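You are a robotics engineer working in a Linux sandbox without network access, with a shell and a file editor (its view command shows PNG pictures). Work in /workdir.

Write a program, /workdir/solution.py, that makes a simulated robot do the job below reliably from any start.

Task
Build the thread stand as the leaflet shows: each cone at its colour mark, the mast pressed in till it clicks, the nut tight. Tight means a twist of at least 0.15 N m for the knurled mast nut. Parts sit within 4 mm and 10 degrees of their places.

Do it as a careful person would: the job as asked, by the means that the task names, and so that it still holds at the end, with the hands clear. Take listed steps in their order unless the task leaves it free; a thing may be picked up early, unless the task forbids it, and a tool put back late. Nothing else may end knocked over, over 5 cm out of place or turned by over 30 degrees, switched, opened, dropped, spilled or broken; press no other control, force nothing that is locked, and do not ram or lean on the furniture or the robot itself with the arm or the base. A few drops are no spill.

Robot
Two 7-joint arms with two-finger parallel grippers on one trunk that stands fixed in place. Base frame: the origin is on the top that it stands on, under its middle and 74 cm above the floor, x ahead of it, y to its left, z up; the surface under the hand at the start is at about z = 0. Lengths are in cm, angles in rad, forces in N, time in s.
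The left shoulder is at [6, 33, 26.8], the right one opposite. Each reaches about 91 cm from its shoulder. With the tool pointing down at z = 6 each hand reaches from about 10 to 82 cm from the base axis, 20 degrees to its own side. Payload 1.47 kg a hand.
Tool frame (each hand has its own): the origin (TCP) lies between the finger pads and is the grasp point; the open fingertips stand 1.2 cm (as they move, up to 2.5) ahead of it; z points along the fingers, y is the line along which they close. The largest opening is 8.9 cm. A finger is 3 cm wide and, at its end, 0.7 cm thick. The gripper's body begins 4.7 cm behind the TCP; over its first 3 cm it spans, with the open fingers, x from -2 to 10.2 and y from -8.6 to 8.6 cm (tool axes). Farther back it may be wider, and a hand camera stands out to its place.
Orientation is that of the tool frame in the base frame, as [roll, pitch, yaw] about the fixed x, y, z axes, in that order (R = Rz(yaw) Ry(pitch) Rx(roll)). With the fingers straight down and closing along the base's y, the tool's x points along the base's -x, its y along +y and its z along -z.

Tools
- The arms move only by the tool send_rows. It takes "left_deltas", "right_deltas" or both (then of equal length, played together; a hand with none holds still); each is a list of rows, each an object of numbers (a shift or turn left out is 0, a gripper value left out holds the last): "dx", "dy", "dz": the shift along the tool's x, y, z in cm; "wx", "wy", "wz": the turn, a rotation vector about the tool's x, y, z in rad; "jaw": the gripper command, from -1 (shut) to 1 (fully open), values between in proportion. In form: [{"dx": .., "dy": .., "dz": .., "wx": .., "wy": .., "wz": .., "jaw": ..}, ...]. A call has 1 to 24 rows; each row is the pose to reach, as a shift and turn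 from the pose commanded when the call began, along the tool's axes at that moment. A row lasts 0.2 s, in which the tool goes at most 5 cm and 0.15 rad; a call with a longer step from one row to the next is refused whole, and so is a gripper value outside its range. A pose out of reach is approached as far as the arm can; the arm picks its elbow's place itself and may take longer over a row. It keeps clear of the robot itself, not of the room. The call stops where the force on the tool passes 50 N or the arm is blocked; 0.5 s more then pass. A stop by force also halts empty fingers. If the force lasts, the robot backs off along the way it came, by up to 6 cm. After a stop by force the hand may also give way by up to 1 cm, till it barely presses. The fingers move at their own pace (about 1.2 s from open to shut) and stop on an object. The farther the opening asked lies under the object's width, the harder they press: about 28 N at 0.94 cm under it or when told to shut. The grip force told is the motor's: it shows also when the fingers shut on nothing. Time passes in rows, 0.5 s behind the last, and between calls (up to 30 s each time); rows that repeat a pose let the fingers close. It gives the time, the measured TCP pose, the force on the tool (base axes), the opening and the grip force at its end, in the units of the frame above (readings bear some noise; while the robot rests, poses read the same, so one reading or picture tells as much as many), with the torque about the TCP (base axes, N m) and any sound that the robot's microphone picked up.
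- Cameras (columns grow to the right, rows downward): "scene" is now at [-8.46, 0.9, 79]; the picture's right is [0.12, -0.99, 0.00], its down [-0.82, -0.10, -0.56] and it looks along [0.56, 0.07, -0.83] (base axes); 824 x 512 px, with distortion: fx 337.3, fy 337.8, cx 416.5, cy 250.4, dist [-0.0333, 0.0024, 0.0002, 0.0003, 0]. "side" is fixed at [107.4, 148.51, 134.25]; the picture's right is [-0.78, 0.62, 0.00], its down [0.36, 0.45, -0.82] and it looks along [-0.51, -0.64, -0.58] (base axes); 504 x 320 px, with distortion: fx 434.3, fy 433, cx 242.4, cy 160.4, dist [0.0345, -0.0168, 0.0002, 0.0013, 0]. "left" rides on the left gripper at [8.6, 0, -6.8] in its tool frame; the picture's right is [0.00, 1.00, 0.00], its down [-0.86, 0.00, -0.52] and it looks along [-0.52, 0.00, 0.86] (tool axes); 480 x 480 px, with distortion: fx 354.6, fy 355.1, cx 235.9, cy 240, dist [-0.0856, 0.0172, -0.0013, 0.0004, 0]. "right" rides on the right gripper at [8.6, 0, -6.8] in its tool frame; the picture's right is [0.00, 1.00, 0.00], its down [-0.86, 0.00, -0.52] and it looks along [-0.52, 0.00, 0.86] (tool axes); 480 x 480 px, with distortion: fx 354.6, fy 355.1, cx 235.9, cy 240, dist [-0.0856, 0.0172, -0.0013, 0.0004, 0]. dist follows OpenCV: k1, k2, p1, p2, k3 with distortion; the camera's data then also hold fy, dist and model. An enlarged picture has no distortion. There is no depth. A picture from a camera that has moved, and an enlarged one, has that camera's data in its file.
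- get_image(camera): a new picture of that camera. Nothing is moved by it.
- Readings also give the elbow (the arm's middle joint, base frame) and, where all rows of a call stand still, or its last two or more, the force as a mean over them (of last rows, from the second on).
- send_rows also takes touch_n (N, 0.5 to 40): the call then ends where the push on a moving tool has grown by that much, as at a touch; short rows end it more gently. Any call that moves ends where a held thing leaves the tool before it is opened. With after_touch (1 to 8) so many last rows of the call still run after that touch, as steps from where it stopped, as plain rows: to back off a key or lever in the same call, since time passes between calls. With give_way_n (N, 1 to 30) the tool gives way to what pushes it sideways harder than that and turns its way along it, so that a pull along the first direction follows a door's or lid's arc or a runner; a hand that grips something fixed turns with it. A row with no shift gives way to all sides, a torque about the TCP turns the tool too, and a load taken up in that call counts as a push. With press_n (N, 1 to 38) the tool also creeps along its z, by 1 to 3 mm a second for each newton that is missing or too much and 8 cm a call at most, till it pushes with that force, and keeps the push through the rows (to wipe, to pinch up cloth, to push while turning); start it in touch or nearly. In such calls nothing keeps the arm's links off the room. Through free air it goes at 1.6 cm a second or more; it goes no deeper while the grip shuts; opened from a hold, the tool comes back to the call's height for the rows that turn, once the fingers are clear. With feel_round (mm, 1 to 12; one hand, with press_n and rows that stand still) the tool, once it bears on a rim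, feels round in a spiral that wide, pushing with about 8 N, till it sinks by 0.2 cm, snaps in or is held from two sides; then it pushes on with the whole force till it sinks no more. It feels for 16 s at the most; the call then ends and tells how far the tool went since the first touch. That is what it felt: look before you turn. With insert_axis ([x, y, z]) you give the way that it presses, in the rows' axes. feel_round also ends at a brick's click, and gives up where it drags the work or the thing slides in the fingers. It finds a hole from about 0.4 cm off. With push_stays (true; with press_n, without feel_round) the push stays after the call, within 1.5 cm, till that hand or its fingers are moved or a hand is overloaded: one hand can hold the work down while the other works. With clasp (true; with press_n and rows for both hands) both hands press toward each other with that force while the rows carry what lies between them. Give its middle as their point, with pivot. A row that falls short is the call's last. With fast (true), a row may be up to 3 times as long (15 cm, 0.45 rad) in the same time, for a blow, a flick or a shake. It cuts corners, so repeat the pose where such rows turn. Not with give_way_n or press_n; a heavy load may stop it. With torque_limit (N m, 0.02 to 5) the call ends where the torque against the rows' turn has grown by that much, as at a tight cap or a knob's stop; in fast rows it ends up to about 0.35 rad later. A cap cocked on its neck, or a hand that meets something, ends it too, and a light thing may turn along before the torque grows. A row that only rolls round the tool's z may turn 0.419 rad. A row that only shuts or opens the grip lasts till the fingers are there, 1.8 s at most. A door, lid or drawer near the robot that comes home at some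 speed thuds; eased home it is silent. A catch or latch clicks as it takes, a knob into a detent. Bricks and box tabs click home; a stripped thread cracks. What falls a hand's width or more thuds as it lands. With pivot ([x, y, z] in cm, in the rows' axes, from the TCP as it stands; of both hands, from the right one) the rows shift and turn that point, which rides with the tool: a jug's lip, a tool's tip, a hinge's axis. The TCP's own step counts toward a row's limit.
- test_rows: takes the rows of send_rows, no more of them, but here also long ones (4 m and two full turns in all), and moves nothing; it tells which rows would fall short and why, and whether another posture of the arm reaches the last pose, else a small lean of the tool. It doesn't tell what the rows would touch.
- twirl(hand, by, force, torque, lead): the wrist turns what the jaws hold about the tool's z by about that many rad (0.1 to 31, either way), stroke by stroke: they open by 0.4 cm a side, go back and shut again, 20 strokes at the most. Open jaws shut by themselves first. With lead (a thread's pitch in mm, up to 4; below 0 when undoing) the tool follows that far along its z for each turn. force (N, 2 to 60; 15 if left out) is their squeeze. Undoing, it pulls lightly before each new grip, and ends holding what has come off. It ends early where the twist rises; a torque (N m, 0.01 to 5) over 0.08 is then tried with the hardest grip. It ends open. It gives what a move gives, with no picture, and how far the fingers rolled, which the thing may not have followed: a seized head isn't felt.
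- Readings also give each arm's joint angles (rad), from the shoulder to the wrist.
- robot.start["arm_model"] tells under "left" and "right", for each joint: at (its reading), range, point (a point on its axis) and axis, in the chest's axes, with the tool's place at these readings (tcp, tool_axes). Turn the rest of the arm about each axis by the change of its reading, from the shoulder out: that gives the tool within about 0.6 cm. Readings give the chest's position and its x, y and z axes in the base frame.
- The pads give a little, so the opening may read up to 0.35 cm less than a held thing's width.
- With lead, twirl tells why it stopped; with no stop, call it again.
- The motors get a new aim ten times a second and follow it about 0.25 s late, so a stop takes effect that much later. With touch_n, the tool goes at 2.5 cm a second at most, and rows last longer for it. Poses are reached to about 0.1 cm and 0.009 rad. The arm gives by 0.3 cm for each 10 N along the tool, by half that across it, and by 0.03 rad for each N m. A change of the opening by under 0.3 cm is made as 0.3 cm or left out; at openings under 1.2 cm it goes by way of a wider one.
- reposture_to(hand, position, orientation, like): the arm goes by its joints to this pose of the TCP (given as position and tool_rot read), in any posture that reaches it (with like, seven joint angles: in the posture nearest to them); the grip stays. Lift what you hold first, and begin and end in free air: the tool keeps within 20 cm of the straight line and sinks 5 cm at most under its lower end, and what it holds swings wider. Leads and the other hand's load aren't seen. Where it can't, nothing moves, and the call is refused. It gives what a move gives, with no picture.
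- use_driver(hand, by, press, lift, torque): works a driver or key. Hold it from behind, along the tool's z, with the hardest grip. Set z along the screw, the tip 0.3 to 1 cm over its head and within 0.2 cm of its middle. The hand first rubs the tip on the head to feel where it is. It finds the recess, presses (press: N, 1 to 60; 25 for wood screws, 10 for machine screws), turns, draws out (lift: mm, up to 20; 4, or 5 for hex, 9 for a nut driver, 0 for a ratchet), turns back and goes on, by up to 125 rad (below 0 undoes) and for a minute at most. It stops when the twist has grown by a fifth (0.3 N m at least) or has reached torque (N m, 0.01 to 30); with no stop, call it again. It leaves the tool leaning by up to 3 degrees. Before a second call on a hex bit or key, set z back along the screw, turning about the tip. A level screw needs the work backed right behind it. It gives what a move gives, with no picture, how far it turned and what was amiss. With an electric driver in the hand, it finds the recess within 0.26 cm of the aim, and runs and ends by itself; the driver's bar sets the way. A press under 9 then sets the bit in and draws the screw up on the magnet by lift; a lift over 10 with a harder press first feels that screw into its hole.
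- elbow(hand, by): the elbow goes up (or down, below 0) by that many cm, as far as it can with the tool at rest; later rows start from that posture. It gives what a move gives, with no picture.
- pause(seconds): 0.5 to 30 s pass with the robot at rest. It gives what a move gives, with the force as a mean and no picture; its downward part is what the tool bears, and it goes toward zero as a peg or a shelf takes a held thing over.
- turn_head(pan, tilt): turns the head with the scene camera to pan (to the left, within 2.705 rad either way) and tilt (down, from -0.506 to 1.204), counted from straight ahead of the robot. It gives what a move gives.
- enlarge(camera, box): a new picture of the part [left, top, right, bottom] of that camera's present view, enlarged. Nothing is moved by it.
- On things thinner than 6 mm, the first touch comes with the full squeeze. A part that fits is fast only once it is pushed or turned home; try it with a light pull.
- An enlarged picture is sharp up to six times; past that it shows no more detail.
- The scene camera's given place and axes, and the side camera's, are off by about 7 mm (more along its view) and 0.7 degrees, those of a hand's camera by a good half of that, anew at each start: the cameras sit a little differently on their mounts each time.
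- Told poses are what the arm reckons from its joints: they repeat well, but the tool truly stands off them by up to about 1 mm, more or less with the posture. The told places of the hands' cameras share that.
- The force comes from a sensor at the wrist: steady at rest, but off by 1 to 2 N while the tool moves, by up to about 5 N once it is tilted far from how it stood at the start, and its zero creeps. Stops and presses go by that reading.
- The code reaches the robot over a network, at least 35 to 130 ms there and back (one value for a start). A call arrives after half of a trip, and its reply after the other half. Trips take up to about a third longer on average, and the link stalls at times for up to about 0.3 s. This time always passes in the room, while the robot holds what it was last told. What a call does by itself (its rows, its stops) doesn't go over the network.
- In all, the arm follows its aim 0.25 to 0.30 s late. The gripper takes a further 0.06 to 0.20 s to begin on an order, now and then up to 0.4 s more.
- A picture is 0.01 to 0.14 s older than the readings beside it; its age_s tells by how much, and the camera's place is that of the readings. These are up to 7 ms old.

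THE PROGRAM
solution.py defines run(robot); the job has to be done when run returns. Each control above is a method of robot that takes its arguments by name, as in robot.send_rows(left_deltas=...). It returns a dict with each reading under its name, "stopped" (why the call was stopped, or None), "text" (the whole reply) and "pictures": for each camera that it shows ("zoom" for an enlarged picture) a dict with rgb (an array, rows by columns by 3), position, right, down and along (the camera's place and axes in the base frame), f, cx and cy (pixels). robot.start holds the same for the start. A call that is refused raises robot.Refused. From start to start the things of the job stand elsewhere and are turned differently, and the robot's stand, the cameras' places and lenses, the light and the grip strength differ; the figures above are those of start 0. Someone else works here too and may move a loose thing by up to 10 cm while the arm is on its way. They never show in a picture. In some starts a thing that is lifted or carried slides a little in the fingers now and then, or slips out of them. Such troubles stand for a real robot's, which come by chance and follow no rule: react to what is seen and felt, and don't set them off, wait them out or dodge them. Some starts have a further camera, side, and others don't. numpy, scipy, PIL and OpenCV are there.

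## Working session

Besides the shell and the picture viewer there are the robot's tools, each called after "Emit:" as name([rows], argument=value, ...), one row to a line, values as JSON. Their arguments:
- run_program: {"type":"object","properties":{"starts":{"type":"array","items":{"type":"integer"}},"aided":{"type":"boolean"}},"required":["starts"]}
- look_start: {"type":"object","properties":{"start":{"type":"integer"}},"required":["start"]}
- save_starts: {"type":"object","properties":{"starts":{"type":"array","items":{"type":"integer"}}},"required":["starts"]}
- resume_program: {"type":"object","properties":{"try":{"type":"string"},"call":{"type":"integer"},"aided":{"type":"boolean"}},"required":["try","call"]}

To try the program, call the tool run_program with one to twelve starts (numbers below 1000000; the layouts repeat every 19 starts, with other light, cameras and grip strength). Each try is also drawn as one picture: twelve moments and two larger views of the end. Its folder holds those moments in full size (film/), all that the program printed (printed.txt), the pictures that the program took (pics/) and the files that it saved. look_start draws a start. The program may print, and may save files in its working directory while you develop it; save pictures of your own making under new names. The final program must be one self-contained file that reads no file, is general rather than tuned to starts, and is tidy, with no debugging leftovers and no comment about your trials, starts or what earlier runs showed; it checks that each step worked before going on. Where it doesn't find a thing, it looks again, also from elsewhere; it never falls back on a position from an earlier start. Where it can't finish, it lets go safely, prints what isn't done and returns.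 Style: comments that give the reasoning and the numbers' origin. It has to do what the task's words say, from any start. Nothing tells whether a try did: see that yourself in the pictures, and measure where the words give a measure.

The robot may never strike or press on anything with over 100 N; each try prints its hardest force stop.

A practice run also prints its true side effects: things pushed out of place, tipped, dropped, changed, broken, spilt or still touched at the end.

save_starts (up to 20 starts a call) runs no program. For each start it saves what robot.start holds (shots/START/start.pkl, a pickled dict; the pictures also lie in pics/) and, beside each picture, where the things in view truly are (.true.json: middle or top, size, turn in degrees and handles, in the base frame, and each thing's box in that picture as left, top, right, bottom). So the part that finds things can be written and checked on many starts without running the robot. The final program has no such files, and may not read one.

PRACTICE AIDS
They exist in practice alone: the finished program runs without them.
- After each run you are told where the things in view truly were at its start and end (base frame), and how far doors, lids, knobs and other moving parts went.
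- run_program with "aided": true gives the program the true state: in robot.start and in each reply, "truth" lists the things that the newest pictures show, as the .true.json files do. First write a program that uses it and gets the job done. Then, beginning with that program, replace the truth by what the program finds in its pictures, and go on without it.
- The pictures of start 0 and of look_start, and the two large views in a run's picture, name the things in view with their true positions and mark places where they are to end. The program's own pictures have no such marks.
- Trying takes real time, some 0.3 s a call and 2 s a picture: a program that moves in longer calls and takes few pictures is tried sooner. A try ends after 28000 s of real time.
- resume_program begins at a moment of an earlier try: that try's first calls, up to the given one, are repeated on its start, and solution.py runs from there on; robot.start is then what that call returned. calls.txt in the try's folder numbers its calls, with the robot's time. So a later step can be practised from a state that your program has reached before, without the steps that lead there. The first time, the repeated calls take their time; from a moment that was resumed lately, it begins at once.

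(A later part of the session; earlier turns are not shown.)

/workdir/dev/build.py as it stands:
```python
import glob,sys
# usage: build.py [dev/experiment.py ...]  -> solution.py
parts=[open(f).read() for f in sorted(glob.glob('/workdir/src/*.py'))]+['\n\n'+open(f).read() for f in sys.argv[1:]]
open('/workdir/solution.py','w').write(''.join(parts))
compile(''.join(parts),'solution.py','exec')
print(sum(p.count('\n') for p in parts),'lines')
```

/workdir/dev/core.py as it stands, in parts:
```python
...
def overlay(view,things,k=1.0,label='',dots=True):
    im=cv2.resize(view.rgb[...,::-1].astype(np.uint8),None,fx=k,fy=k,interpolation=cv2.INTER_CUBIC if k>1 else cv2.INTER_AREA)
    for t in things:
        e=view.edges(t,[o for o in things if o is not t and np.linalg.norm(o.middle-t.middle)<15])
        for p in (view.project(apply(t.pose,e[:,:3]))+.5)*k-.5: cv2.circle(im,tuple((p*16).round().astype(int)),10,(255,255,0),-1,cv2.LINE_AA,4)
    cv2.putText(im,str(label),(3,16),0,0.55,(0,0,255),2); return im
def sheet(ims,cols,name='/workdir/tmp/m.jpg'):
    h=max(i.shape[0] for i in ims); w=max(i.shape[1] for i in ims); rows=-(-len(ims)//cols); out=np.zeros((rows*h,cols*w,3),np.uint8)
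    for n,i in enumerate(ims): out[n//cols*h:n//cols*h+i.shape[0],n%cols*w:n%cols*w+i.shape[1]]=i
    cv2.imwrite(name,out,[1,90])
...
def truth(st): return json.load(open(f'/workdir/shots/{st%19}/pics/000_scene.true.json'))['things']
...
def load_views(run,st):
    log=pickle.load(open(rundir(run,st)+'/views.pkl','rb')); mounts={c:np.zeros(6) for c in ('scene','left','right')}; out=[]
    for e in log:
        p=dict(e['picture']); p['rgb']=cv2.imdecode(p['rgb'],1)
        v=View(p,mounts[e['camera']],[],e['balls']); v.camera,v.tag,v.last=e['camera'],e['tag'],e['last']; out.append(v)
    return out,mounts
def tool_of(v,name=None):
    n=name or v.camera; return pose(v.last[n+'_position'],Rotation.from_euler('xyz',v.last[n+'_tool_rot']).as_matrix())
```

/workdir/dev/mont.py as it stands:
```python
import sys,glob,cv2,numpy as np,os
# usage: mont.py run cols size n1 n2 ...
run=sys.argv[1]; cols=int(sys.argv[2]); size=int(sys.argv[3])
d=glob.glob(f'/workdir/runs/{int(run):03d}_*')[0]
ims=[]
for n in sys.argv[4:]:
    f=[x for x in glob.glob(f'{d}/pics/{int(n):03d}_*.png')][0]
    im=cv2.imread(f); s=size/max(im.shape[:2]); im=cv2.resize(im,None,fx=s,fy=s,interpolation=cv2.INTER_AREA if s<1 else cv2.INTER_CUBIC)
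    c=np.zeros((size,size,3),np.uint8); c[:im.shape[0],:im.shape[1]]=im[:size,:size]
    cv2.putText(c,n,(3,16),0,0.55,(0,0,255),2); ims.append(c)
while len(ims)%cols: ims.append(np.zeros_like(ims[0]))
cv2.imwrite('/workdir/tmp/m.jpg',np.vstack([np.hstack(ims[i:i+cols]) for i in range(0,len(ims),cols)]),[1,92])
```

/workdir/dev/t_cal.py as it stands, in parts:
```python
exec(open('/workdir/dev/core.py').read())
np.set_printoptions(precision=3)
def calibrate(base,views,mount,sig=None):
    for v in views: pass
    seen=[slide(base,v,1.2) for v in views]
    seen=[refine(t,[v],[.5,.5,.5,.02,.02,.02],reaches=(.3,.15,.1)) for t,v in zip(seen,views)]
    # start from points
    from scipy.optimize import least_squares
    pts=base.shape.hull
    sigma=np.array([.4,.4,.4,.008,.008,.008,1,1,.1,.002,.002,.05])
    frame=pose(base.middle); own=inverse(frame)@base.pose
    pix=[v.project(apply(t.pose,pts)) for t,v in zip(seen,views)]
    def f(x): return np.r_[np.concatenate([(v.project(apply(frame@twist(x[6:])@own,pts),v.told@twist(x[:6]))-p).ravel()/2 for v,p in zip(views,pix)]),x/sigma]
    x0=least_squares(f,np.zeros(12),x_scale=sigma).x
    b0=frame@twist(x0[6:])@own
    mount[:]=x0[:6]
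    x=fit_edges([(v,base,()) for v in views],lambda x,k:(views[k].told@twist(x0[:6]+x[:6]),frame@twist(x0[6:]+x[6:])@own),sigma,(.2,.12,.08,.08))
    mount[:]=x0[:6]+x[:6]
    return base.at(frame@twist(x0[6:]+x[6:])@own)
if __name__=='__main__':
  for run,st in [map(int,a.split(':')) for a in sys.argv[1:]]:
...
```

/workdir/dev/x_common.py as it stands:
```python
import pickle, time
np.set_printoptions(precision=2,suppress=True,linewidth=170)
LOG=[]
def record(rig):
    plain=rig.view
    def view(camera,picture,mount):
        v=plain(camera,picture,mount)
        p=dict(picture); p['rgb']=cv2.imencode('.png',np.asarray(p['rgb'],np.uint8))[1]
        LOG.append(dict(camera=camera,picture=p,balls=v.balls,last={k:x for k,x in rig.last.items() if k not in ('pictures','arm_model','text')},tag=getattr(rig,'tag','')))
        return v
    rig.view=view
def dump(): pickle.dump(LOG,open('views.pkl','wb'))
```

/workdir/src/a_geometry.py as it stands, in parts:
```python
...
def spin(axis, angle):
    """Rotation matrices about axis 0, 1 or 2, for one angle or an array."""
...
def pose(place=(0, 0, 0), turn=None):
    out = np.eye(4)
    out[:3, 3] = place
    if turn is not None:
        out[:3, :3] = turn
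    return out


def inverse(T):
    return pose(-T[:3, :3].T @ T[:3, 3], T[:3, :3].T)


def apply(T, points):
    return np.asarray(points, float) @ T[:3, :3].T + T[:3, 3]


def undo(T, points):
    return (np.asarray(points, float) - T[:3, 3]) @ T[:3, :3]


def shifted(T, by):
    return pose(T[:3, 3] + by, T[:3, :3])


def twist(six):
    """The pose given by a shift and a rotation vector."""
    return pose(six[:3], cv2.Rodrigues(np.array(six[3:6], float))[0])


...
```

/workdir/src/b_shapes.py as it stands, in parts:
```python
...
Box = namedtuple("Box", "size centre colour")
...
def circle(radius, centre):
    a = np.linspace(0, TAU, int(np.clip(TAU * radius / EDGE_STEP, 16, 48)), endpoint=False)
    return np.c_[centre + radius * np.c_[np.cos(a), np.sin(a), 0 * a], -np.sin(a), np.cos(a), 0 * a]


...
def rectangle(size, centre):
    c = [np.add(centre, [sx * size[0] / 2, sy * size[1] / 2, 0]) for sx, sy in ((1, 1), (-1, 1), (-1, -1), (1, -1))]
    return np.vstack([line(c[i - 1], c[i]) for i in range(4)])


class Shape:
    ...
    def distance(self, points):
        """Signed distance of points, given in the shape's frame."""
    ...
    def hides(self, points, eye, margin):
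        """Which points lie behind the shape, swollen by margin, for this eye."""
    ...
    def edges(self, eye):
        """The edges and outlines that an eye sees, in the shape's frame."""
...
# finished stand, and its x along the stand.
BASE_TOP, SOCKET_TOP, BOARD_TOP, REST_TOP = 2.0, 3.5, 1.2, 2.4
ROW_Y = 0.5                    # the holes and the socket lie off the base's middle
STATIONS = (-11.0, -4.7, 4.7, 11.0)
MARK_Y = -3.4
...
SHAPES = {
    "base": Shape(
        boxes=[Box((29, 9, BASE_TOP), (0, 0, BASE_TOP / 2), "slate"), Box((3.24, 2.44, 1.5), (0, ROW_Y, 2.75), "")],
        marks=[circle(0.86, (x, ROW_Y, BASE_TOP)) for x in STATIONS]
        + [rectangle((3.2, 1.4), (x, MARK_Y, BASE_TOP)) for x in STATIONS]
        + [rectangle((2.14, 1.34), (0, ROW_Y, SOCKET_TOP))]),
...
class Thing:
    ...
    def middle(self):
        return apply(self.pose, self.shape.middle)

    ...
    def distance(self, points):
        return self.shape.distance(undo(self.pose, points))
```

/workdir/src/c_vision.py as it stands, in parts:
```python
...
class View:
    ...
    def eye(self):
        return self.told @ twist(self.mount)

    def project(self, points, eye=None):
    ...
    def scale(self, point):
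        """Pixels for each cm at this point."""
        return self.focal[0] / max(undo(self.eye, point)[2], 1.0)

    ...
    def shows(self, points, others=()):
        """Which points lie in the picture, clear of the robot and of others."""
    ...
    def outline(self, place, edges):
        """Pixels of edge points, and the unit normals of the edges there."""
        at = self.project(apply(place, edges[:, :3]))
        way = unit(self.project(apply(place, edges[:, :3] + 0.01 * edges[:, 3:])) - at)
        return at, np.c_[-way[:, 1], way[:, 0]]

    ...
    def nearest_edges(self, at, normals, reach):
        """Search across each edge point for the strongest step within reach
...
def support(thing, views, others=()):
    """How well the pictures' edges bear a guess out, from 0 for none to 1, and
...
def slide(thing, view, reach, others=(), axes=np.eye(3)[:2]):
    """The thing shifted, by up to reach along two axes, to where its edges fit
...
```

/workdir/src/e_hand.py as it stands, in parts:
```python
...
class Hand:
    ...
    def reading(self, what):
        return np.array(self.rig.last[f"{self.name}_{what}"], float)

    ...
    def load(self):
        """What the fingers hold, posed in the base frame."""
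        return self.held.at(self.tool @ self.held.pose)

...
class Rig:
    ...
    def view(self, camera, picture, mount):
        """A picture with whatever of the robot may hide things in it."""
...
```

Emit:
run_program(starts=[11,12,13,14,15,16,17,18], aided=true)

```text
start 11: the program ran to its end; ended at 94 s after 58 calls; force stops 0; side effects: none; picture: runs/009_start11/film.png
truly, at the start (base frame, cm): thread stand base middle [52.3, 12.3, 1.8], turned -44.0 degrees; spool pin middle [38.2, -27.0, 5.7], turned 90.0 degrees; white cone saucer middle [44.0, -15.8, 1.8], turned -70.0 degrees; black cone holder middle [51.7, -18.4, 2.9], turned -39.0 degrees; red thread cone middle [37.5, 49.4, 5.3], turned 80.0 degrees; spool pin middle [38.2, -20.6, 5.7], turned 90.0 degrees; white cone saucer middle [59.7, -17.3, 1.8], turned 90.0 degrees; black cone holder middle [57.8, -24.3, 2.9], turned 35.0 degrees; yellow thread cone middle [34.5, 37.0, 5.3], turned 131.0 degrees; spool pin middle [38.2, -14.2, 5.7], turned 90.0 degrees; white cone saucer middle [33.3, -8.5, 1.4], turned -92.0 degrees; black cone holder middle [32.2, -18.8, 1.1], turned 94.0 degrees; teal thread cone middle [40.6, 57.7, 5.3], turned 56.0 degrees; spool pin middle [38.2, -7.8, 5.7], turned 90.0 degrees; white cone saucer middle [63.5, -10.0, 1.8], turned -77.0 degrees; black cone holder middle [41.0, -23.8, 2.9], turned 169.0 degrees
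truly, at the end (base frame, cm): thread stand base middle [52.3, 12.3, 1.8], turned -44.0 degrees; spool pin middle [38.2, -27.0, 5.7], turned 90.0 degrees; white cone saucer middle [44.0, -15.8, 1.8], turned -70.0 degrees; black cone holder middle [51.7, -18.4, 2.9], turned -39.0 degrees; red thread cone middle [37.5, 49.4, 5.3], turned 80.0 degrees; spool pin middle [38.2, -20.6, 5.7], turned 90.0 degrees; white cone saucer middle [59.7, -17.3, 1.8], turned 90.0 degrees; black cone holder middle [57.8, -24.3, 2.9], turned 35.0 degrees; yellow thread cone middle [34.5, 37.0, 5.3], turned 131.0 degrees; spool pin middle [38.2, -14.2, 5.7], turned 90.0 degrees; white cone saucer middle [33.3, -8.5, 1.4], turned -92.0 degrees; black cone holder middle [32.2, -18.8, 1.1], turned 94.0 degrees; teal thread cone middle [40.6, 57.7, 5.3], turned 56.0 degrees; spool pin middle [38.2, -7.8, 5.7], turned 90.0 degrees; white cone saucer middle [63.5, -10.0, 1.8], turned -77.0 degrees; black cone holder middle [41.0, -23.8, 2.9], turned 169.0 degrees

start 12: the program ran to its end; ended at 83 s after 58 calls; force stops 0; side effects: none; picture: runs/009_start12/film.png
truly, at the start (base frame, cm): thread stand base middle [44.9, -2.4, 1.8], turned 2.0 degrees; spool pin middle [39.1, -38.0, 5.7], turned 90.0 degrees; white cone saucer middle [60.2, -20.4, 1.8], turned 175.0 degrees; black cone holder middle [53.8, -44.8, 1.1], turned 170.0 degrees; red thread cone middle [37.7, 34.9, 5.3], turned -141.0 degrees; spool pin middle [39.1, -31.6, 5.7], turned 90.0 degrees; white cone saucer middle [60.6, -28.3, 1.8], turned 90.0 degrees; black cone holder middle [31.8, -13.0, 1.1], turned -120.0 degrees; yellow thread cone middle [42.5, 24.4, 5.3], turned 88.0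 degrees; spool pin middle [39.1, -25.2, 5.7], turned 90.0 degrees; white cone saucer middle [44.9, -25.8, 1.8], turned 51.0 degrees; black cone holder middle [32.5, -22.9, 1.1], turned 92.0 degrees; teal thread cone middle [51.1, 44.5, 5.3], turned -33.0 degrees; spool pin middle [39.0, -18.8, 5.7], turned 90.0 degrees; white cone saucer middle [53.2, -17.2, 1.8], turned 96.0 degrees; black cone holder middle [43.7, -17.8, 2.9], turned 63.0 degrees
truly, at the end (base frame, cm): thread stand base middle [44.9, -2.4, 1.8], turned 2.0 degrees; spool pin middle [39.1, -38.0, 5.7], turned 90.0 degrees; white cone saucer middle [60.2, -20.4, 1.8], turned 175.0 degrees; black cone holder middle [53.8, -44.8, 1.1], turned 170.0 degrees; red thread cone middle [37.7, 34.9, 5.3], turned -141.0 degrees; spool pin middle [39.1, -31.6, 5.7], turned 90.0 degrees; white cone saucer middle [60.6, -28.3, 1.8], turned 90.0 degrees; black cone holder middle [31.8, -13.0, 1.1], turned -120.0 degrees; yellow thread cone middle [42.5, 24.4, 5.3], turned 88.0 degrees; spool pin middle [39.1, -25.2, 5.7], turned 90.0 degrees; white cone saucer middle [44.9, -25.8, 1.8], turned 51.0 degrees; black cone holder middle [32.5, -22.9, 1.1], turned 92.0 degrees; teal thread cone middle [51.1, 44.5, 5.3], turned -33.0 degrees; spool pin middle [39.0, -18.8, 5.7], turned 90.0 degrees; white cone saucer middle [53.2, -17.2, 1.8], turned 96.0 degrees; black cone holder middle [43.7, -17.8, 2.9], turned 63.0 degrees

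start 13: the program ran to its end; ended at 91 s after 58 calls; force stops 0; side effects: none; picture: runs/009_start13/film.png
truly, at the start (base frame, cm): thread stand base middle [46.5, -1.2, 1.8], turned 3.0 degrees; spool pin middle [39.7, -47.4, 5.7], turned 92.0 degrees; white cone saucer middle [51.4, -36.4, 1.8], turned -54.0 degrees; black cone holder middle [52.8, -44.0, 2.9], turned 43.0 degrees; red thread cone middle [35.9, 22.6, 5.3], turned -167.0 degrees; spool pin middle [39.5, -41.0, 5.7], turned 92.0 degrees; white cone saucer middle [60.4, -38.5, 1.8], turned 177.0 degrees; black cone holder middle [44.0, -26.9, 2.9], turned 9.0 degrees; yellow thread cone middle [43.8, 12.1, 5.3], turned -47.0 degrees; spool pin middle [39.2, -34.6, 5.7], turned 92.0 degrees; white cone saucer middle [60.4, -28.4, 1.8], turned 92.0 degrees; black cone holder middle [58.5, -48.8, 2.9], turned -133.0 degrees; teal thread cone middle [42.7, 34.2, 5.3], turned 106.0 degrees; spool pin middle [38.9, -28.2, 5.7], turned 92.0 degrees; white cone saucer middle [52.7, -26.8, 1.8], turned 43.0 degrees; black cone holder middle [32.0, -43.2, 1.1], turned 98.0 degrees
truly, at the end (base frame, cm): thread stand base middle [46.5, -1.2, 1.8], turned 3.0 degrees; spool pin middle [39.7, -47.4, 5.7], turned 92.0 degrees; white cone saucer middle [51.4, -36.4, 1.8], turned -54.0 degrees; black cone holder middle [52.8, -44.0, 2.9], turned 43.0 degrees; red thread cone middle [35.9, 22.6, 5.3], turned -167.0 degrees; spool pin middle [39.5, -41.0, 5.7], turned 92.0 degrees; white cone saucer middle [60.4, -38.5, 1.8], turned 177.0 degrees; black cone holder middle [44.0, -26.9, 2.9], turned 9.0 degrees; yellow thread cone middle [43.8, 12.1, 5.3], turned -47.0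 degrees; spool pin middle [39.2, -34.6, 5.7], turned 92.0 degrees; white cone saucer middle [60.4, -28.4, 1.8], turned 92.0 degrees; black cone holder middle [58.5, -48.8, 2.9], turned -133.0 degrees; teal thread cone middle [42.7, 34.2, 5.3], turned 106.0 degrees; spool pin middle [38.9, -28.2, 5.7], turned 92.0 degrees; white cone saucer middle [52.7, -26.8, 1.8], turned 43.0 degrees; black cone holder middle [32.0, -43.2, 1.1], turned 98.0 degrees

start 14: the program ran to its end; ended at 91 s after 58 calls; force stops 0; side effects: none; picture: runs/009_start14/film.png
truly, at the start (base frame, cm): thread stand base middle [48.4, 18.2, 1.8], turned 10.0 degrees; spool pin middle [34.8, -24.3, 5.7], turned 82.0 degrees; white cone saucer middle [40.0, -27.1, 1.8], turned 94.0 degrees; black cone holder middle [49.4, -27.7, 2.9], turned -149.0 degrees; red thread cone middle [35.2, 48.3, 5.3], turned 166.0 degrees; spool pin middle [35.8, -18.0, 5.7], turned 82.0 degrees; white cone saucer middle [56.8, -19.7, 1.8], turned -2.0 degrees; black cone holder middle [39.8, -12.4, 2.9], turned 171.0 degrees; yellow thread cone middle [38.9, 36.0, 5.3], turned 99.0 degrees; spool pin middle [36.7, -11.7, 5.7], turned 82.0 degrees; white cone saucer middle [63.8, -9.6, 1.5], turned 110.0 degrees; black cone holder middle [54.7, -8.2, 2.9], turned -31.0 degrees; teal thread cone middle [46.8, 55.3, 5.3], turned 103.0 degrees; spool pin middle [37.7, -5.3, 5.7], turned 82.0 degrees; white cone saucer middle [47.8, -8.1, 1.8], turned 71.0 degrees; black cone holder middle [57.9, -29.0, 2.9], turned -92.0 degrees
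truly, at the end (base frame, cm): thread stand base middle [48.4, 18.2, 1.8], turned 10.0 degrees; spool pin middle [34.8, -24.3, 5.7], turned 82.0 degrees; white cone saucer middle [40.0, -27.1, 1.8], turned 94.0 degrees; black cone holder middle [49.4, -27.7, 2.9], turned -149.0 degrees; red thread cone middle [35.2, 48.3, 5.3], turned 166.0 degrees; spool pin middle [35.8, -18.0, 5.7], turned 82.0 degrees; white cone saucer middle [56.8, -19.7, 1.8], turned -2.0 degrees; black cone holder middle [39.8, -12.4, 2.9], turned 171.0 degrees; yellow thread cone middle [38.9, 36.0, 5.3], turned 99.0 degrees; spool pin middle [36.7, -11.7, 5.7], turned 82.0 degrees; white cone saucer middle [63.8, -9.6, 1.5], turned 110.0 degrees; black cone holder middle [54.7, -8.2, 2.9], turned -31.0 degrees; teal thread cone middle [46.8, 55.3, 5.3], turned 103.0 degrees; spool pin middle [37.7, -5.3, 5.7], turned 82.0 degrees; white cone saucer middle [47.8, -8.1, 1.8], turned 71.0 degrees; black cone holder middle [57.9, -29.0, 2.9], turned -92.0 degrees

start 15: the program ran to its end; ended at 88 s after 58 calls; force stops 0; side effects: none; picture: runs/009_start15/film.png
truly, at the start (base frame, cm): thread stand base middle [46.8, 4.4, 1.8], turned 161.0 degrees; spool pin middle [37.5, -37.6, 5.7], turned 90.0 degrees; white cone saucer middle [57.0, -40.4, 1.8], turned -178.0 degrees; black cone holder middle [52.4, -27.1, 2.9], turned -139.0 degrees; red thread cone middle [38.3, 38.0, 5.3], turned 3.0 degrees; spool pin middle [37.5, -31.2, 5.7], turned 90.0 degrees; white cone saucer middle [45.3, -32.7, 1.8], turned -141.0 degrees; black cone holder middle [47.0, -39.7, 2.9], turned 117.0 degrees; yellow thread cone middle [34.6, 15.7, 3.2], turned -116.0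 degrees; spool pin middle [37.5, -24.8, 5.7], turned 90.0 degrees; white cone saucer middle [60.9, -17.1, 1.8], turned -9.0 degrees; black cone holder middle [58.9, -22.7, 2.9], turned -177.0 degrees; teal thread cone middle [43.9, 45.0, 5.3], turned -74.0 degrees; spool pin middle [37.5, -18.4, 5.7], turned 90.0 degrees; white cone saucer middle [44.4, -16.7, 1.8], turned -87.0 degrees; black cone holder middle [52.9, -33.2, 2.9], turned -142.0 degrees
truly, at the end (base frame, cm): thread stand base middle [46.8, 4.4, 1.8], turned 161.0 degrees; spool pin middle [37.5, -37.6, 5.7], turned 90.0 degrees; white cone saucer middle [57.0, -40.4, 1.8], turned -178.0 degrees; black cone holder middle [52.4, -27.1, 2.9], turned -139.0 degrees; red thread cone middle [38.3, 38.0, 5.3], turned 3.0 degrees; spool pin middle [37.5, -31.2, 5.7], turned 90.0 degrees; white cone saucer middle [45.3, -32.7, 1.8], turned -141.0 degrees; black cone holder middle [47.0, -39.7, 2.9], turned 117.0 degrees; yellow thread cone middle [34.6, 15.7, 3.2], turned -116.0 degrees; spool pin middle [37.5, -24.8, 5.7], turned 90.0 degrees; white cone saucer middle [60.9, -17.1, 1.8], turned -9.0 degrees; black cone holder middle [58.9, -22.7, 2.9], turned -177.0 degrees; teal thread cone middle [43.9, 45.0, 5.3], turned -74.0 degrees; spool pin middle [37.5, -18.4, 5.7], turned 90.0 degrees; white cone saucer middle [44.4, -16.7, 1.8], turned -87.0 degrees; black cone holder middle [52.9, -33.2, 2.9], turned -142.0 degrees

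start 16: the program ran to its end; ended at 93 s after 57 calls; force stops 0; side effects: none; picture: runs/009_start16/film.png
truly, at the start (base frame, cm): thread stand base middle [51.7, -9.4, 1.8], turned 136.0 degrees; spool pin middle [37.5, -47.6, 5.7], turned 90.0 degrees; white cone saucer middle [59.0, -46.5, 1.8], turned 90.0 degrees; black cone holder middle [54.4, -37.4, 2.9], turned -51.0 degrees; red thread cone middle [35.6, 34.7, 5.3], turned 59.0 degrees; spool pin middle [37.5, -41.2, 5.7], turned 90.0 degrees; white cone saucer middle [60.9, -39.0, 1.8], turned 177.0 degrees; black cone holder middle [62.0, -54.9, 1.1], turned -22.0 degrees; yellow thread cone middle [32.9, 25.9, 5.3], turned 35.0 degrees; spool pin middle [37.5, -34.8, 5.7], turned 90.0 degrees; white cone saucer middle [33.0, -36.3, 1.5], turned 96.0 degrees; black cone holder middle [30.1, -44.5, 1.1], turned 84.0 degrees; teal thread cone middle [50.6, 37.6, 5.3], turned 177.0 degrees; spool pin middle [37.5, -28.4, 5.7], turned 90.0 degrees; white cone saucer middle [44.7, -39.5, 1.8], turned -22.0 degrees; black cone holder middle [43.6, -48.3, 2.9], turned 131.0 degrees
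truly, at the end (base frame, cm): thread stand base middle [51.7, -9.4, 1.8], turned 136.0 degrees; spool pin middle [37.5, -47.6, 5.7], turned 90.0 degrees; white cone saucer middle [59.0, -46.5, 1.8], turned 90.0 degrees; black cone holder middle [54.4, -37.4, 2.9], turned -51.0 degrees; red thread cone middle [35.6, 34.7, 5.3], turned 59.0 degrees; spool pin middle [37.5, -41.2, 5.7], turned 90.0 degrees; white cone saucer middle [60.9, -39.0, 1.8], turned 177.0 degrees; black cone holder middle [62.0, -54.9, 1.1], turned -22.0 degrees; yellow thread cone middle [32.9, 25.9, 5.3], turned 35.0 degrees; spool pin middle [37.5, -34.8, 5.7], turned 90.0 degrees; white cone saucer middle [33.0, -36.3, 1.5], turned 96.0 degrees; black cone holder middle [30.1, -44.5, 1.1], turned 84.0 degrees; teal thread cone middle [50.6, 37.6, 5.3], turned 177.0 degrees; spool pin middle [37.5, -28.4, 5.7], turned 90.0 degrees; white cone saucer middle [44.7, -39.5, 1.8], turned -22.0 degrees; black cone holder middle [43.6, -48.3, 2.9], turned 131.0 degrees

start 17: the program ran to its end; ended at 93 s after 58 calls; force stops 0; side effects: none; picture: runs/009_start17/film.png
truly, at the start (base frame, cm): thread stand base middle [49.5, -6.8, 1.8], turned 14.0 degrees; spool pin middle [35.4, -45.5, 5.7], turned 86.0 degrees; white cone saucer middle [54.5, -49.5, 1.8], turned 89.0 degrees; black cone holder middle [45.4, -44.5, 2.9], turned 139.0 degrees; red thread cone middle [38.0, 27.3, 5.3], turned 90.0 degrees; spool pin middle [35.8, -39.1, 5.7], turned 86.0 degrees; white cone saucer middle [62.6, -42.2, 1.4], turned -66.0 degrees; black cone holder middle [40.0, -40.8, 2.9], turned 13.0 degrees; yellow thread cone middle [37.7, 12.1, 5.3], turned 145.0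 degrees; spool pin middle [36.2, -32.7, 5.7], turned 86.0 degrees; white cone saucer middle [54.6, -26.6, 1.8], turned -18.0 degrees; black cone holder middle [34.8, -52.5, 1.1], turned -159.0 degrees; teal thread cone middle [48.5, 34.1, 5.3], turned -4.0 degrees; spool pin middle [36.6, -26.3, 5.7], turned 86.0 degrees; white cone saucer middle [45.3, -28.2, 1.8], turned -35.0 degrees; black cone holder middle [40.1, -44.8, 2.9], turned 84.0 degrees
truly, at the end (base frame, cm): thread stand base middle [49.5, -6.8, 1.8], turned 14.0 degrees; spool pin middle [35.4, -45.5, 5.7], turned 86.0 degrees; white cone saucer middle [54.5, -49.5, 1.8], turned 89.0 degrees; black cone holder middle [45.4, -44.5, 2.9], turned 139.0 degrees; red thread cone middle [38.0, 27.3, 5.3], turned 90.0 degrees; spool pin middle [35.8, -39.1, 5.7], turned 86.0 degrees; white cone saucer middle [62.6, -42.2, 1.4], turned -66.0 degrees; black cone holder middle [40.0, -40.8, 2.9], turned 13.0 degrees; yellow thread cone middle [37.7, 12.1, 5.3], turned 145.0 degrees; spool pin middle [36.2, -32.7, 5.7], turned 86.0 degrees; white cone saucer middle [54.6, -26.6, 1.8], turned -18.0 degrees; black cone holder middle [34.8, -52.5, 1.1], turned -159.0 degrees; teal thread cone middle [48.5, 34.1, 5.3], turned -4.0 degrees; spool pin middle [36.6, -26.3, 5.7], turned 86.0 degrees; white cone saucer middle [45.3, -28.2, 1.8], turned -35.0 degrees; black cone holder middle [40.1, -44.8, 2.9], turned 84.0 degrees

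start 18: the program ran to its end; ended at 88 s after 58 calls; force stops 0; side effects: none; picture: runs/009_start18/film.png
truly, at the start (base frame, cm): thread stand base middle [52.5, -16.8, 1.8], turned 89.0 degrees; spool pin middle [37.5, -57.6, 5.7], turned 90.0 degrees; white cone saucer middle [50.3, -55.6, 1.8], turned 13.0 degrees; black cone holder middle [45.0, -47.4, 2.9], turned -79.0 degrees; red thread cone middle [36.9, 18.8, 5.3], turned 87.0 degrees; spool pin middle [37.5, -51.2, 5.7], turned 90.0 degrees; white cone saucer middle [62.5, -47.2, 1.8], turned 150.0 degrees; black cone holder middle [46.8, -32.2, 1.1], turned -161.0 degrees; yellow thread cone middle [36.3, 5.6, 5.3], turned 87.0 degrees; spool pin middle [37.5, -44.8, 5.7], turned 90.0 degrees; white cone saucer middle [58.4, -37.2, 1.8], turned 171.0 degrees; black cone holder middle [57.1, -56.8, 2.9], turned -22.0 degrees; teal thread cone middle [40.0, 26.5, 5.3], turned 175.0 degrees; spool pin middle [37.5, -38.4, 5.7], turned 90.0 degrees; white cone saucer middle [45.2, -41.8, 1.8], turned 8.0 degrees; black cone holder middle [30.1, -44.8, 1.1], turned 93.0 degrees
truly, at the end (base frame, cm): thread stand base middle [52.5, -16.8, 1.8], turned 89.0 degrees; spool pin middle [37.5, -57.6, 5.7], turned 90.0 degrees; white cone saucer middle [50.3, -55.6, 1.8], turned 13.0 degrees; black cone holder middle [45.0, -47.4, 2.9], turned -79.0 degrees; red thread cone middle [36.9, 18.8, 5.3], turned 87.0 degrees; spool pin middle [37.5, -51.2, 5.7], turned 90.0 degrees; white cone saucer middle [62.5, -47.2, 1.8], turned 150.0 degrees; black cone holder middle [46.8, -32.2, 1.1], turned -161.0 degrees; yellow thread cone middle [36.3, 5.6, 5.3], turned 87.0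 degrees; spool pin middle [37.5, -44.8, 5.7], turned 90.0 degrees; white cone saucer middle [58.4, -37.2, 1.8], turned 171.0 degrees; black cone holder middle [57.1, -56.8, 2.9], turned -22.0 degrees; teal thread cone middle [40.0, 26.5, 5.3], turned 175.0 degrees; spool pin middle [37.5, -38.4, 5.7], turned 90.0 degrees; white cone saucer middle [45.2, -41.8, 1.8], turned 8.0 degrees; black cone holder middle [30.1, -44.8, 1.1], turned 93.0 degrees
```

```bash
cd /workdir
cat >> dev/core.py <<'E'
def survey_run(st): return 7 if st in (0,9) else 8 if st<=10 else 9
NOM=pose((8.65,0,-6.73),spin(1,-np.arcsin(.5164))@spin(2,np.pi/2))
def survey(st):
    V,M=load_views(survey_run(st),st)
    for v in V:
        if v.camera!='scene': v.told[:3,3]=tool_of(v)[:3,3]+v.told[:3,:3]@NOM[:3,:3].T@NOM[:3,3]
    return V,M
def crop(view,things,centre,half,size=400,label='',dots=True):
    c=view.project(np.array(centre,float)); h=half*view.scale(np.array(centre,float)); k=size/(2*h)
    A=np.array([[k,0,size/2-k*c[0]],[0,k,size/2-k*c[1]]]); im=cv2.warpAffine(view.rgb[...,::-1].astype(np.uint8),A,(size,size),flags=cv2.INTER_CUBIC)
    for t in things:
        e=view.edges(t,[o for o in things if o is not t and np.linalg.norm(o.middle-t.middle)<15])
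        for p in view.project(apply(t.pose,e[:,:3]))@A[:,:2].T+A[:,2]: cv2.circle(im,tuple((p*16).round().astype(int)),12,(255,255,0),-1,cv2.LINE_AA,4)
    cv2.putText(im,str(label),(3,16),0,0.55,(0,0,255),2); return im
E
python3 dev/mont.py 4 3 520 4 5 13 14 26 27
```

```text
(no output)
```

View /workdir/tmp/m.jpg

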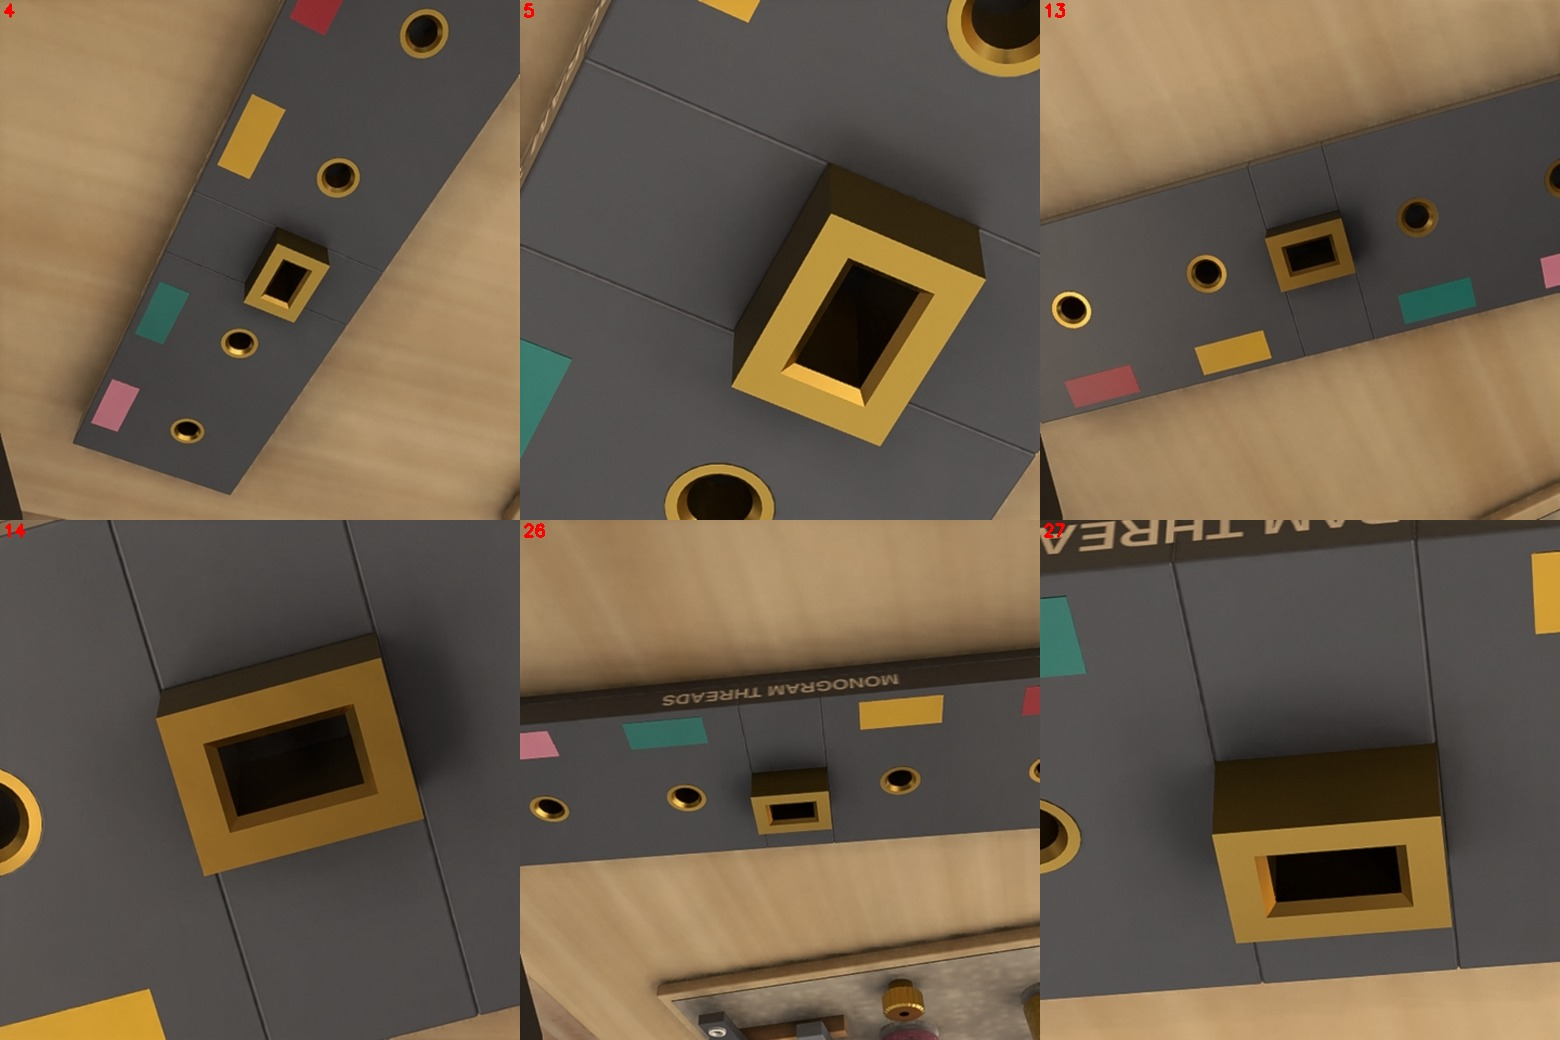

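```bash
cd /workdir && cat > dev/bundle.py <<'E'
# dev-only: adjust shape parameters over many sightings
exec(open('/workdir/dev/core.py').read())
def all_edges(shape,eye):
    h=shape.hides; d=shape.distance
    shape.hides=lambda p,e,m: np.zeros(len(p),bool); shape.distance=lambda p: np.ones(len(p))
    e=shape.edges(eye); del shape.hides, shape.distance
    ok=shape.distance(e[:,:3])>-0.01; ok[ok]=~shape.hides(e[ok,:3],eye,-0.012)
    return e,ok
def bundle(make,P,blocks,rounds=3,reach=0.08,fixed=()):
    """blocks: dict(views, pose, sigma(6 pose + 6 mount), others); updates P and blocks"""
    names=[n for n in P if n not in fixed]
    for r in range(rounds):
        S=make(**P); Sd=[make(**{**P,n:P[n]+1e-4}) for n in names]; H=np.eye(len(names))/0.3**2; g=np.zeros(len(names)); keep=[]; res=[]
        for b in blocks:
            vs=b['views']; nv=len(vs); sig=np.r_[b['sigma'],np.tile(b.get('vsig',[.03,.03,.03]),nv)]+1e-9
            off=b.setdefault('off',np.zeros((nv,3))); x0=b.setdefault('x',np.zeros(6)); Js=[];Jl=[];ms=[];ws=[]
            for k,v in enumerate(vs):
                T=shifted(b['pose'],off[k]); fr=pose(apply(T,S.middle)); own=inverse(fr)@T; eye=undo(T,v.eye[:3,3])
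                e,ok=all_edges(S,eye); ok[ok]=v.shows(apply(T,e[ok,:3]),b.get('others',()))
                if ok.sum()<8: continue
                at,n=v.outline(T,e[ok]); f,w=v.nearest_edges(at,n,max(2,reach*v.scale(fr[:3,3])))
                m=lambda pts,T=T,E=None:((v.project(apply(T,pts),E)-f)*n).sum(1)
                m0=m(e[ok,:3]); cols=[]
                for s in Sd:
                    e2=all_edges(s,eye)[0]; cols.append((m(e2[ok,:3])-m0)/1e-4 if len(e2)==len(e) else 0*m0)
                Js.append(np.stack(cols,1)); L=np.zeros((len(m0),len(sig)))
                for i in range(6):
                    d=twist(1e-4*np.eye(6)[i]); L[:,i]=(m(e[ok,:3],fr@d@own)-m0)/1e-4; L[:,6+i]=(m(e[ok,:3],T,v.eye@d)-m0)/1e-4
                L[:,12+3*k:15+3*k]=L[:,:3]; Jl.append(L); ms.append(m0); ws.append(w/(0.4**2+m0**2)/8)
            if not ms: continue
            Js,Jl,m0,w=np.vstack(Js),np.vstack(Jl),np.concatenate(ms),np.concatenate(ws); res.append(np.median(abs(m0[w>0])))
            cur=np.r_[x0,vs[0].mount*(b['sigma'][6]>0),off.ravel()]
            A=Jl.T@(w[:,None]*Jl)+np.diag(1/sig**2); B=Jl.T@(w[:,None]*Js); c=Jl.T@(w*m0)+cur/sig**2; Ai=np.linalg.inv(A)
            H+=Js.T@(w[:,None]*Js)-B.T@Ai@B; g+=Js.T@(w*m0)-B.T@Ai@c; keep.append((b,Ai,B,c))
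        d=-np.linalg.solve(H,g)
        for n,x in zip(names,d): P[n]+=x
        for b,Ai,B,c in keep:
            x=-Ai@(c+B@d); fr=pose(apply(b['pose'],S.middle)); b['pose']=fr@twist(x[:6])@inverse(fr)@b['pose']; b['x']+=x[:6]; b['views'][0].mount+=x[6:12]; b['off']+=x[12:].reshape(-1,3)
    print('median miss px',np.round(np.mean(res),3),' '.join(f'{n}={P[n]:.3f}({s*1000:.0f})' for n,s in zip(names,np.sqrt(np.diag(np.linalg.inv(H))))))
E
cat > dev/t_base.py <<'E'
exec(open('/workdir/dev/bundle.py').read())
src=open('/workdir/dev/t_cal.py').read(); exec(src[src.index('def calibrate'):src.index("if __name__")])
np.set_printoptions(precision=3)
def make(L,W,zb,sx,sy,sz,ry,rr,rz,mx,my,mY,mz,ox,oy,s1,s2):
    ST=(-s2,-s1,s1,s2)
    return Shape(boxes=[Box((L,W,2-zb),(0,0,1+zb/2),''),Box((sx,sy,sz-2),(0,ry,1+sz/2),'')],marks=[circle(rr,(x,ry,rz)) for x in ST]+[rectangle((mx,my),(x,mY,mz)) for x in ST]+[rectangle((ox,oy),(0,ry,sz))])
P=dict(L=29,W=9,zb=0,sx=3.24,sy=2.44,sz=3.5,ry=.5,rr=.86,rz=2.0,mx=3.2,my=1.4,mY=-3.4,mz=2.0,ox=2.14,oy=1.34,s1=4.7,s2=11)
blocks=[]
for st in range(0,19,2):
    V,M=survey(st); b=truth(st)[0]
    base=Thing('base',pose((*b['centre'][:2],0),spin(2,np.radians(b['yaw']))))
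    for cam in ('left','right'):
        vs=[v for v in V if v.camera==cam and v.tag=='cal']; t=calibrate(base,vs,M[cam])
        for v in vs: v.fields={}
        blocks.append(dict(views=vs,pose=t.pose,sigma=[1,1,.1,.003,.003,.05,.4,.4,.4,.008,.008,.008],st=st,cam=cam))
bundle(make,P,blocks,3,fixed=('s2',)); bundle(make,P,blocks,2,fixed=('s2',))
for b in blocks: print(b['st'],b['cam'][0],b['views'][0].mount,b['pose'][:3,3]-[*truth(b['st'])[0]['centre'][:2],0],'tilt(base)',b['pose'][2,:2],'yaw',round(np.degrees(np.arctan2(b['pose'][1,0],b['pose'][0,0])),2),'off',np.abs(b['off']).max(0))
E
time python3 dev/t_base.py
```

```text
median miss px 0.109 L=28.978(4) W=8.975(2) zb=0.175(5) sx=3.222(3) sy=2.427(2) sz=3.432(3) ry=0.498(1) rr=0.860(1) rz=2.034(3) mx=3.223(2) my=1.423(1) mY=-3.401(1) mz=2.055(3) ox=2.136(5) oy=1.331(4) s1=4.700(1)
median miss px 0.105 L=28.979(4) W=8.974(2) zb=0.176(5) sx=3.222(3) sy=2.427(2) sz=3.431(3) ry=0.497(1) rr=0.860(1) rz=2.035(3) mx=3.223(2) my=1.423(1) mY=-3.401(1) mz=2.055(3) ox=2.136(5) oy=1.331(4) s1=4.700(1)
0 l [-0.274 -0.219  0.12   0.     0.004  0.   ] [-0.001  0.061  0.124] tilt(base) [-0.001 -0.002] yaw -9.22 off [0.015 0.015 0.009]
0 r [-0.297 -0.092  0.096 -0.004 -0.006  0.002] [ 0.091  0.072 -0.066] tilt(base) [0.001 0.   ] yaw -9.11 off [0.038 0.06  0.036]
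2 l [-0.255  0.035 -0.258 -0.     0.003 -0.001] [-0.098 -0.067  0.08 ] tilt(base) [-0.003 -0.003] yaw 3.25 off [0.018 0.033 0.019]
2 r [ 0.223  0.276 -0.108  0.     0.007  0.002] [-0.052  0.039  0.127] tilt(base) [-0.002 -0.001] yaw 3.22 off [0.018 0.011 0.018]
4 l [ 0.303  0.04   0.72  -0.007  0.001 -0.001] [0.054 0.025 0.093] tilt(base) [-0.001  0.   ] yaw 179.91 off [0.01  0.014 0.015]
4 r [ 0.151  0.065  0.669 -0.002  0.002  0.007] [-0.02   0.039  0.123] tilt(base) [ 0.    -0.001] yaw 179.93 off [0.02  0.01  0.049]
6 l [ 0.335  0.466 -0.052  0.004 -0.003 -0.003] [0.011 0.006 0.175] tilt(base) [-0.001 -0.003] yaw 33.38 off [0.017 0.011 0.009]
6 r [ 0.168  0.047  0.274  0.002 -0.003  0.001] [-0.02   0.028  0.095] tilt(base) [-0.001 -0.002] yaw 33.2 off [0.016 0.021 0.026]
8 l [-0.27  -0.066 -0.201 -0.008  0.008  0.002] [-0.048  0.104 -0.061] tilt(base) [0.    0.001] yaw -5.08 off [0.013 0.012 0.033]
8 r [-0.229  0.221 -0.095 -0.005 -0.001 -0.001] [0.04  0.017 0.134] tilt(base) [ 0.001 -0.001] yaw -5.17 off [0.012 0.009 0.023]
10 l [ 0.27  -0.102  0.468  0.001 -0.004 -0.   ] [-0.027  0.012  0.029] tilt(base) [-0.    -0.002] yaw -169.71 off [0.009 0.01  0.003]
10 r [ 0.026  0.514 -0.329 -0.001  0.003  0.   ] [-0.013 -0.037  0.109] tilt(base) [-0.    -0.001] yaw -169.86 off [0.01  0.021 0.022]
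12 l [-0.149  0.354 -0.383  0.002  0.001  0.005] [0.036 0.174 0.096] tilt(base) [-0.     0.001] yaw 1.94 off [0.014 0.024 0.029]
12 r [ 0.151 -0.149 -0.826  0.001  0.003 -0.003] [0.074 0.042 0.18 ] tilt(base) [ 0.001 -0.001] yaw 1.64 off [0.021 0.007 0.007]
14 l [ 0.211  0.486 -0.153 -0.002 -0.001 -0.006] [ 0.104 -0.118  0.128] tilt(base) [-0.    -0.005] yaw 10.39 off [0.025 0.022 0.028]
14 r [-0.148  0.064  0.128 -0.007  0.004 -0.002] [-0.058 -0.031  0.102] tilt(base) [-0.002 -0.002] yaw 10.31 off [0.026 0.021 0.02 ]
16 l [-0.071 -0.036  0.018 -0.003 -0.001  0.002] [0.151 0.124 0.145] tilt(base) [ 0.    -0.004] yaw 136.39 off [0.021 0.02  0.023]
16 r [-0.071  0.103  0.676  0.007  0.001 -0.006] [0.044 0.052 0.164] tilt(base) [-0.    -0.003] yaw 136.24 off [0.019 0.01  0.025]
18 l [-0.092  0.284 -0.004  0.004 -0.001 -0.007] [0.101 0.071 0.071] tilt(base) [ 0.002 -0.002] yaw 88.89 off [0.013 0.009 0.012]
18 r [ 0.109  0.054 -0.575  0.008 -0.005 -0.004] [0.005 0.059 0.127] tilt(base) [ 0.002 -0.002] yaw 88.86 off [0.015 0.013 0.022]
real	0m40.914s
user	0m49.934s
sys	0m0.527s
```

```bash
cd /workdir && python3 - <<'E'
p='src/b_shapes.py'; s=open(p).read()
s=s.replace("BASE_TOP, SOCKET_TOP, BOARD_TOP, REST_TOP = 2.0, 3.5, 1.2, 2.4","BASE_TOP, SOCKET_TOP, BOARD_TOP, REST_TOP = 2.1, 3.5, 1.2, 2.4")
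s=s.replace('''boxes=[Box((29, 9, BASE_TOP), (0, 0, BASE_TOP / 2), "slate"), Box((3.24, 2.44, 1.5), (0, ROW_Y, 2.75), "")],
        marks=[circle(0.86, (x, ROW_Y, BASE_TOP)) for x in STATIONS]
        + [rectangle((3.2, 1.4), (x, MARK_Y, BASE_TOP)) for x in STATIONS]''','''boxes=[Box((29, 9, 1.8), (0, 0, 1.2), "slate"), Box((3.22, 2.42, 1.4), (0, ROW_Y, 2.8), "")],
        marks=[circle(0.86, (x, ROW_Y, BASE_TOP + 0.03)) for x in STATIONS]
        + [rectangle((3.2, 1.4), (x, MARK_Y, BASE_TOP + 0.05)) for x in STATIONS]''')
open(p,'w').write(s)
E
cat > dev/t_cal2.py <<'E'
exec(open('/workdir/dev/core.py').read())
src=open('/workdir/dev/t_cal.py').read(); exec(src[src.index('def calibrate'):src.index("if __name__")])
KIND={'thread stand base':'base','spool pin':'pin','white cone saucer':'saucer','black cone holder':'holder','red thread cone':'red','yellow thread cone':'yellow','teal thread cone':'teal'}
out={}
for st in range(19):
    V,M=survey(st); tr=truth(st); b=tr[0]
    base=Thing('base',pose((*b['centre'][:2],0),spin(2,np.radians(b['yaw']))))
    for cam in ('left','right'):
        t=calibrate(base,[v for v in V if v.camera==cam and v.tag=='cal'],M[cam])
    things=[t]
    for o in tr[1:]:
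        k=KIND[o['name']]
        if o['tilt']<2: things.append(Thing(k,pose(np.array(o['centre'])-SHAPES[k].middle)))
    sv=[v for v in V if v.tag=='scene']
    # scene mount from base + upright things
    pairs=[]
    for v in sv:
        for th in things:
            if th.kind!='pin' and v.shows(th.middle[None]).all():
                s=slide(th,v,2.5)
                if support(s,[v])[0]>.5: pairs.append((v,th.middle,v.project(s.middle)))
    from scipy.optimize import least_squares
    sg=np.array([.7,.7,1,.012,.012,.012])
    M['scene'][:]=least_squares(lambda x:np.r_[np.concatenate([v.project(p,v.told@twist(x))-q for v,p,q in pairs]),x/sg],np.zeros(6),loss='soft_l1',x_scale=sg).x
    out[st]=dict(M=M,things=[(t.kind,t.pose) for t in things]); print(st,M['scene']*[1,1,1,100,100,100],len(pairs))
pickle.dump(out,open('/workdir/dev/cal.pkl','wb'))
E
python3 dev/t_cal2.py; cat >> dev/core.py <<'E'
KIND={'thread stand base':'base','spool pin':'pin','white cone saucer':'saucer','black cone holder':'holder','red thread cone':'red','yellow thread cone':'yellow','teal thread cone':'teal'}
def calibrated(st):
    V,M=survey(st); c=pickle.load(open('/workdir/dev/cal.pkl','rb'))[st]
    for k in M: M[k][:]=c['M'][k]
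    return V,[Thing(k,p) for k,p in c['things']]
E
python3 - <<'E'
exec(open('/workdir/dev/core.py').read())
ims=[]
for st in (2,6,12,15):
    V,T=calibrated(st); ims+=[overlay(V[i],[],0.95,st) for i in (1,3)]
sheet(ims,2)
E
```

```text
0 [ 0.07  0.3  -0.32 -0.57 -0.69 -0.15] 16
1 [-0.34  0.8   1.69  0.13  0.02  0.5 ] 13
2 [-0.36  0.78 -0.73  0.21 -0.64 -0.5 ] 13
3 [ 0.24  0.2  -0.38  0.51  0.4   0.19] 17
4 [-0.12 -0.65 -1.58 -0.65 -0.29 -0.45] 13
5 [ 0.8  -0.54 -0.19  0.25 -0.11 -0.12] 14
6 [-0.4   0.12  0.68  1.56 -0.69  1.29] 14
7 [ 0.41  0.13  0.83  1.52 -0.17 -0.34] 17
8 [ 0.34  0.28 -0.68 -0.07  0.06  1.01] 14
9 [ 0.34 -0.51  0.86 -0.2  -0.99  1.35] 10
10 [ 0.23 -0.22  0.81 -0.31 -0.01  0.83] 20
11 [ 0.24 -0.   -1.17 -0.54  0.76  0.35] 16
12 [-0.23  0.17  0.07 -0.19  0.12  1.49] 15
13 [-0.75 -0.16  0.18 -0.01  0.45  0.61] 16
14 [-0.52  0.42 -0.12 -0.4   1.04  0.24] 20
15 [-0.09  0.46  0.65 -0.15 -0.01  0.03] 15
16 [ 0.04  0.11  0.3  -0.19  0.19 -0.66] 10
17 [-0.02  0.15 -0.45 -0.54  0.13  0.26] 13
18 [ 0.54 -0.26  0.13 -0.19 -0.54 -0.13] 15
```

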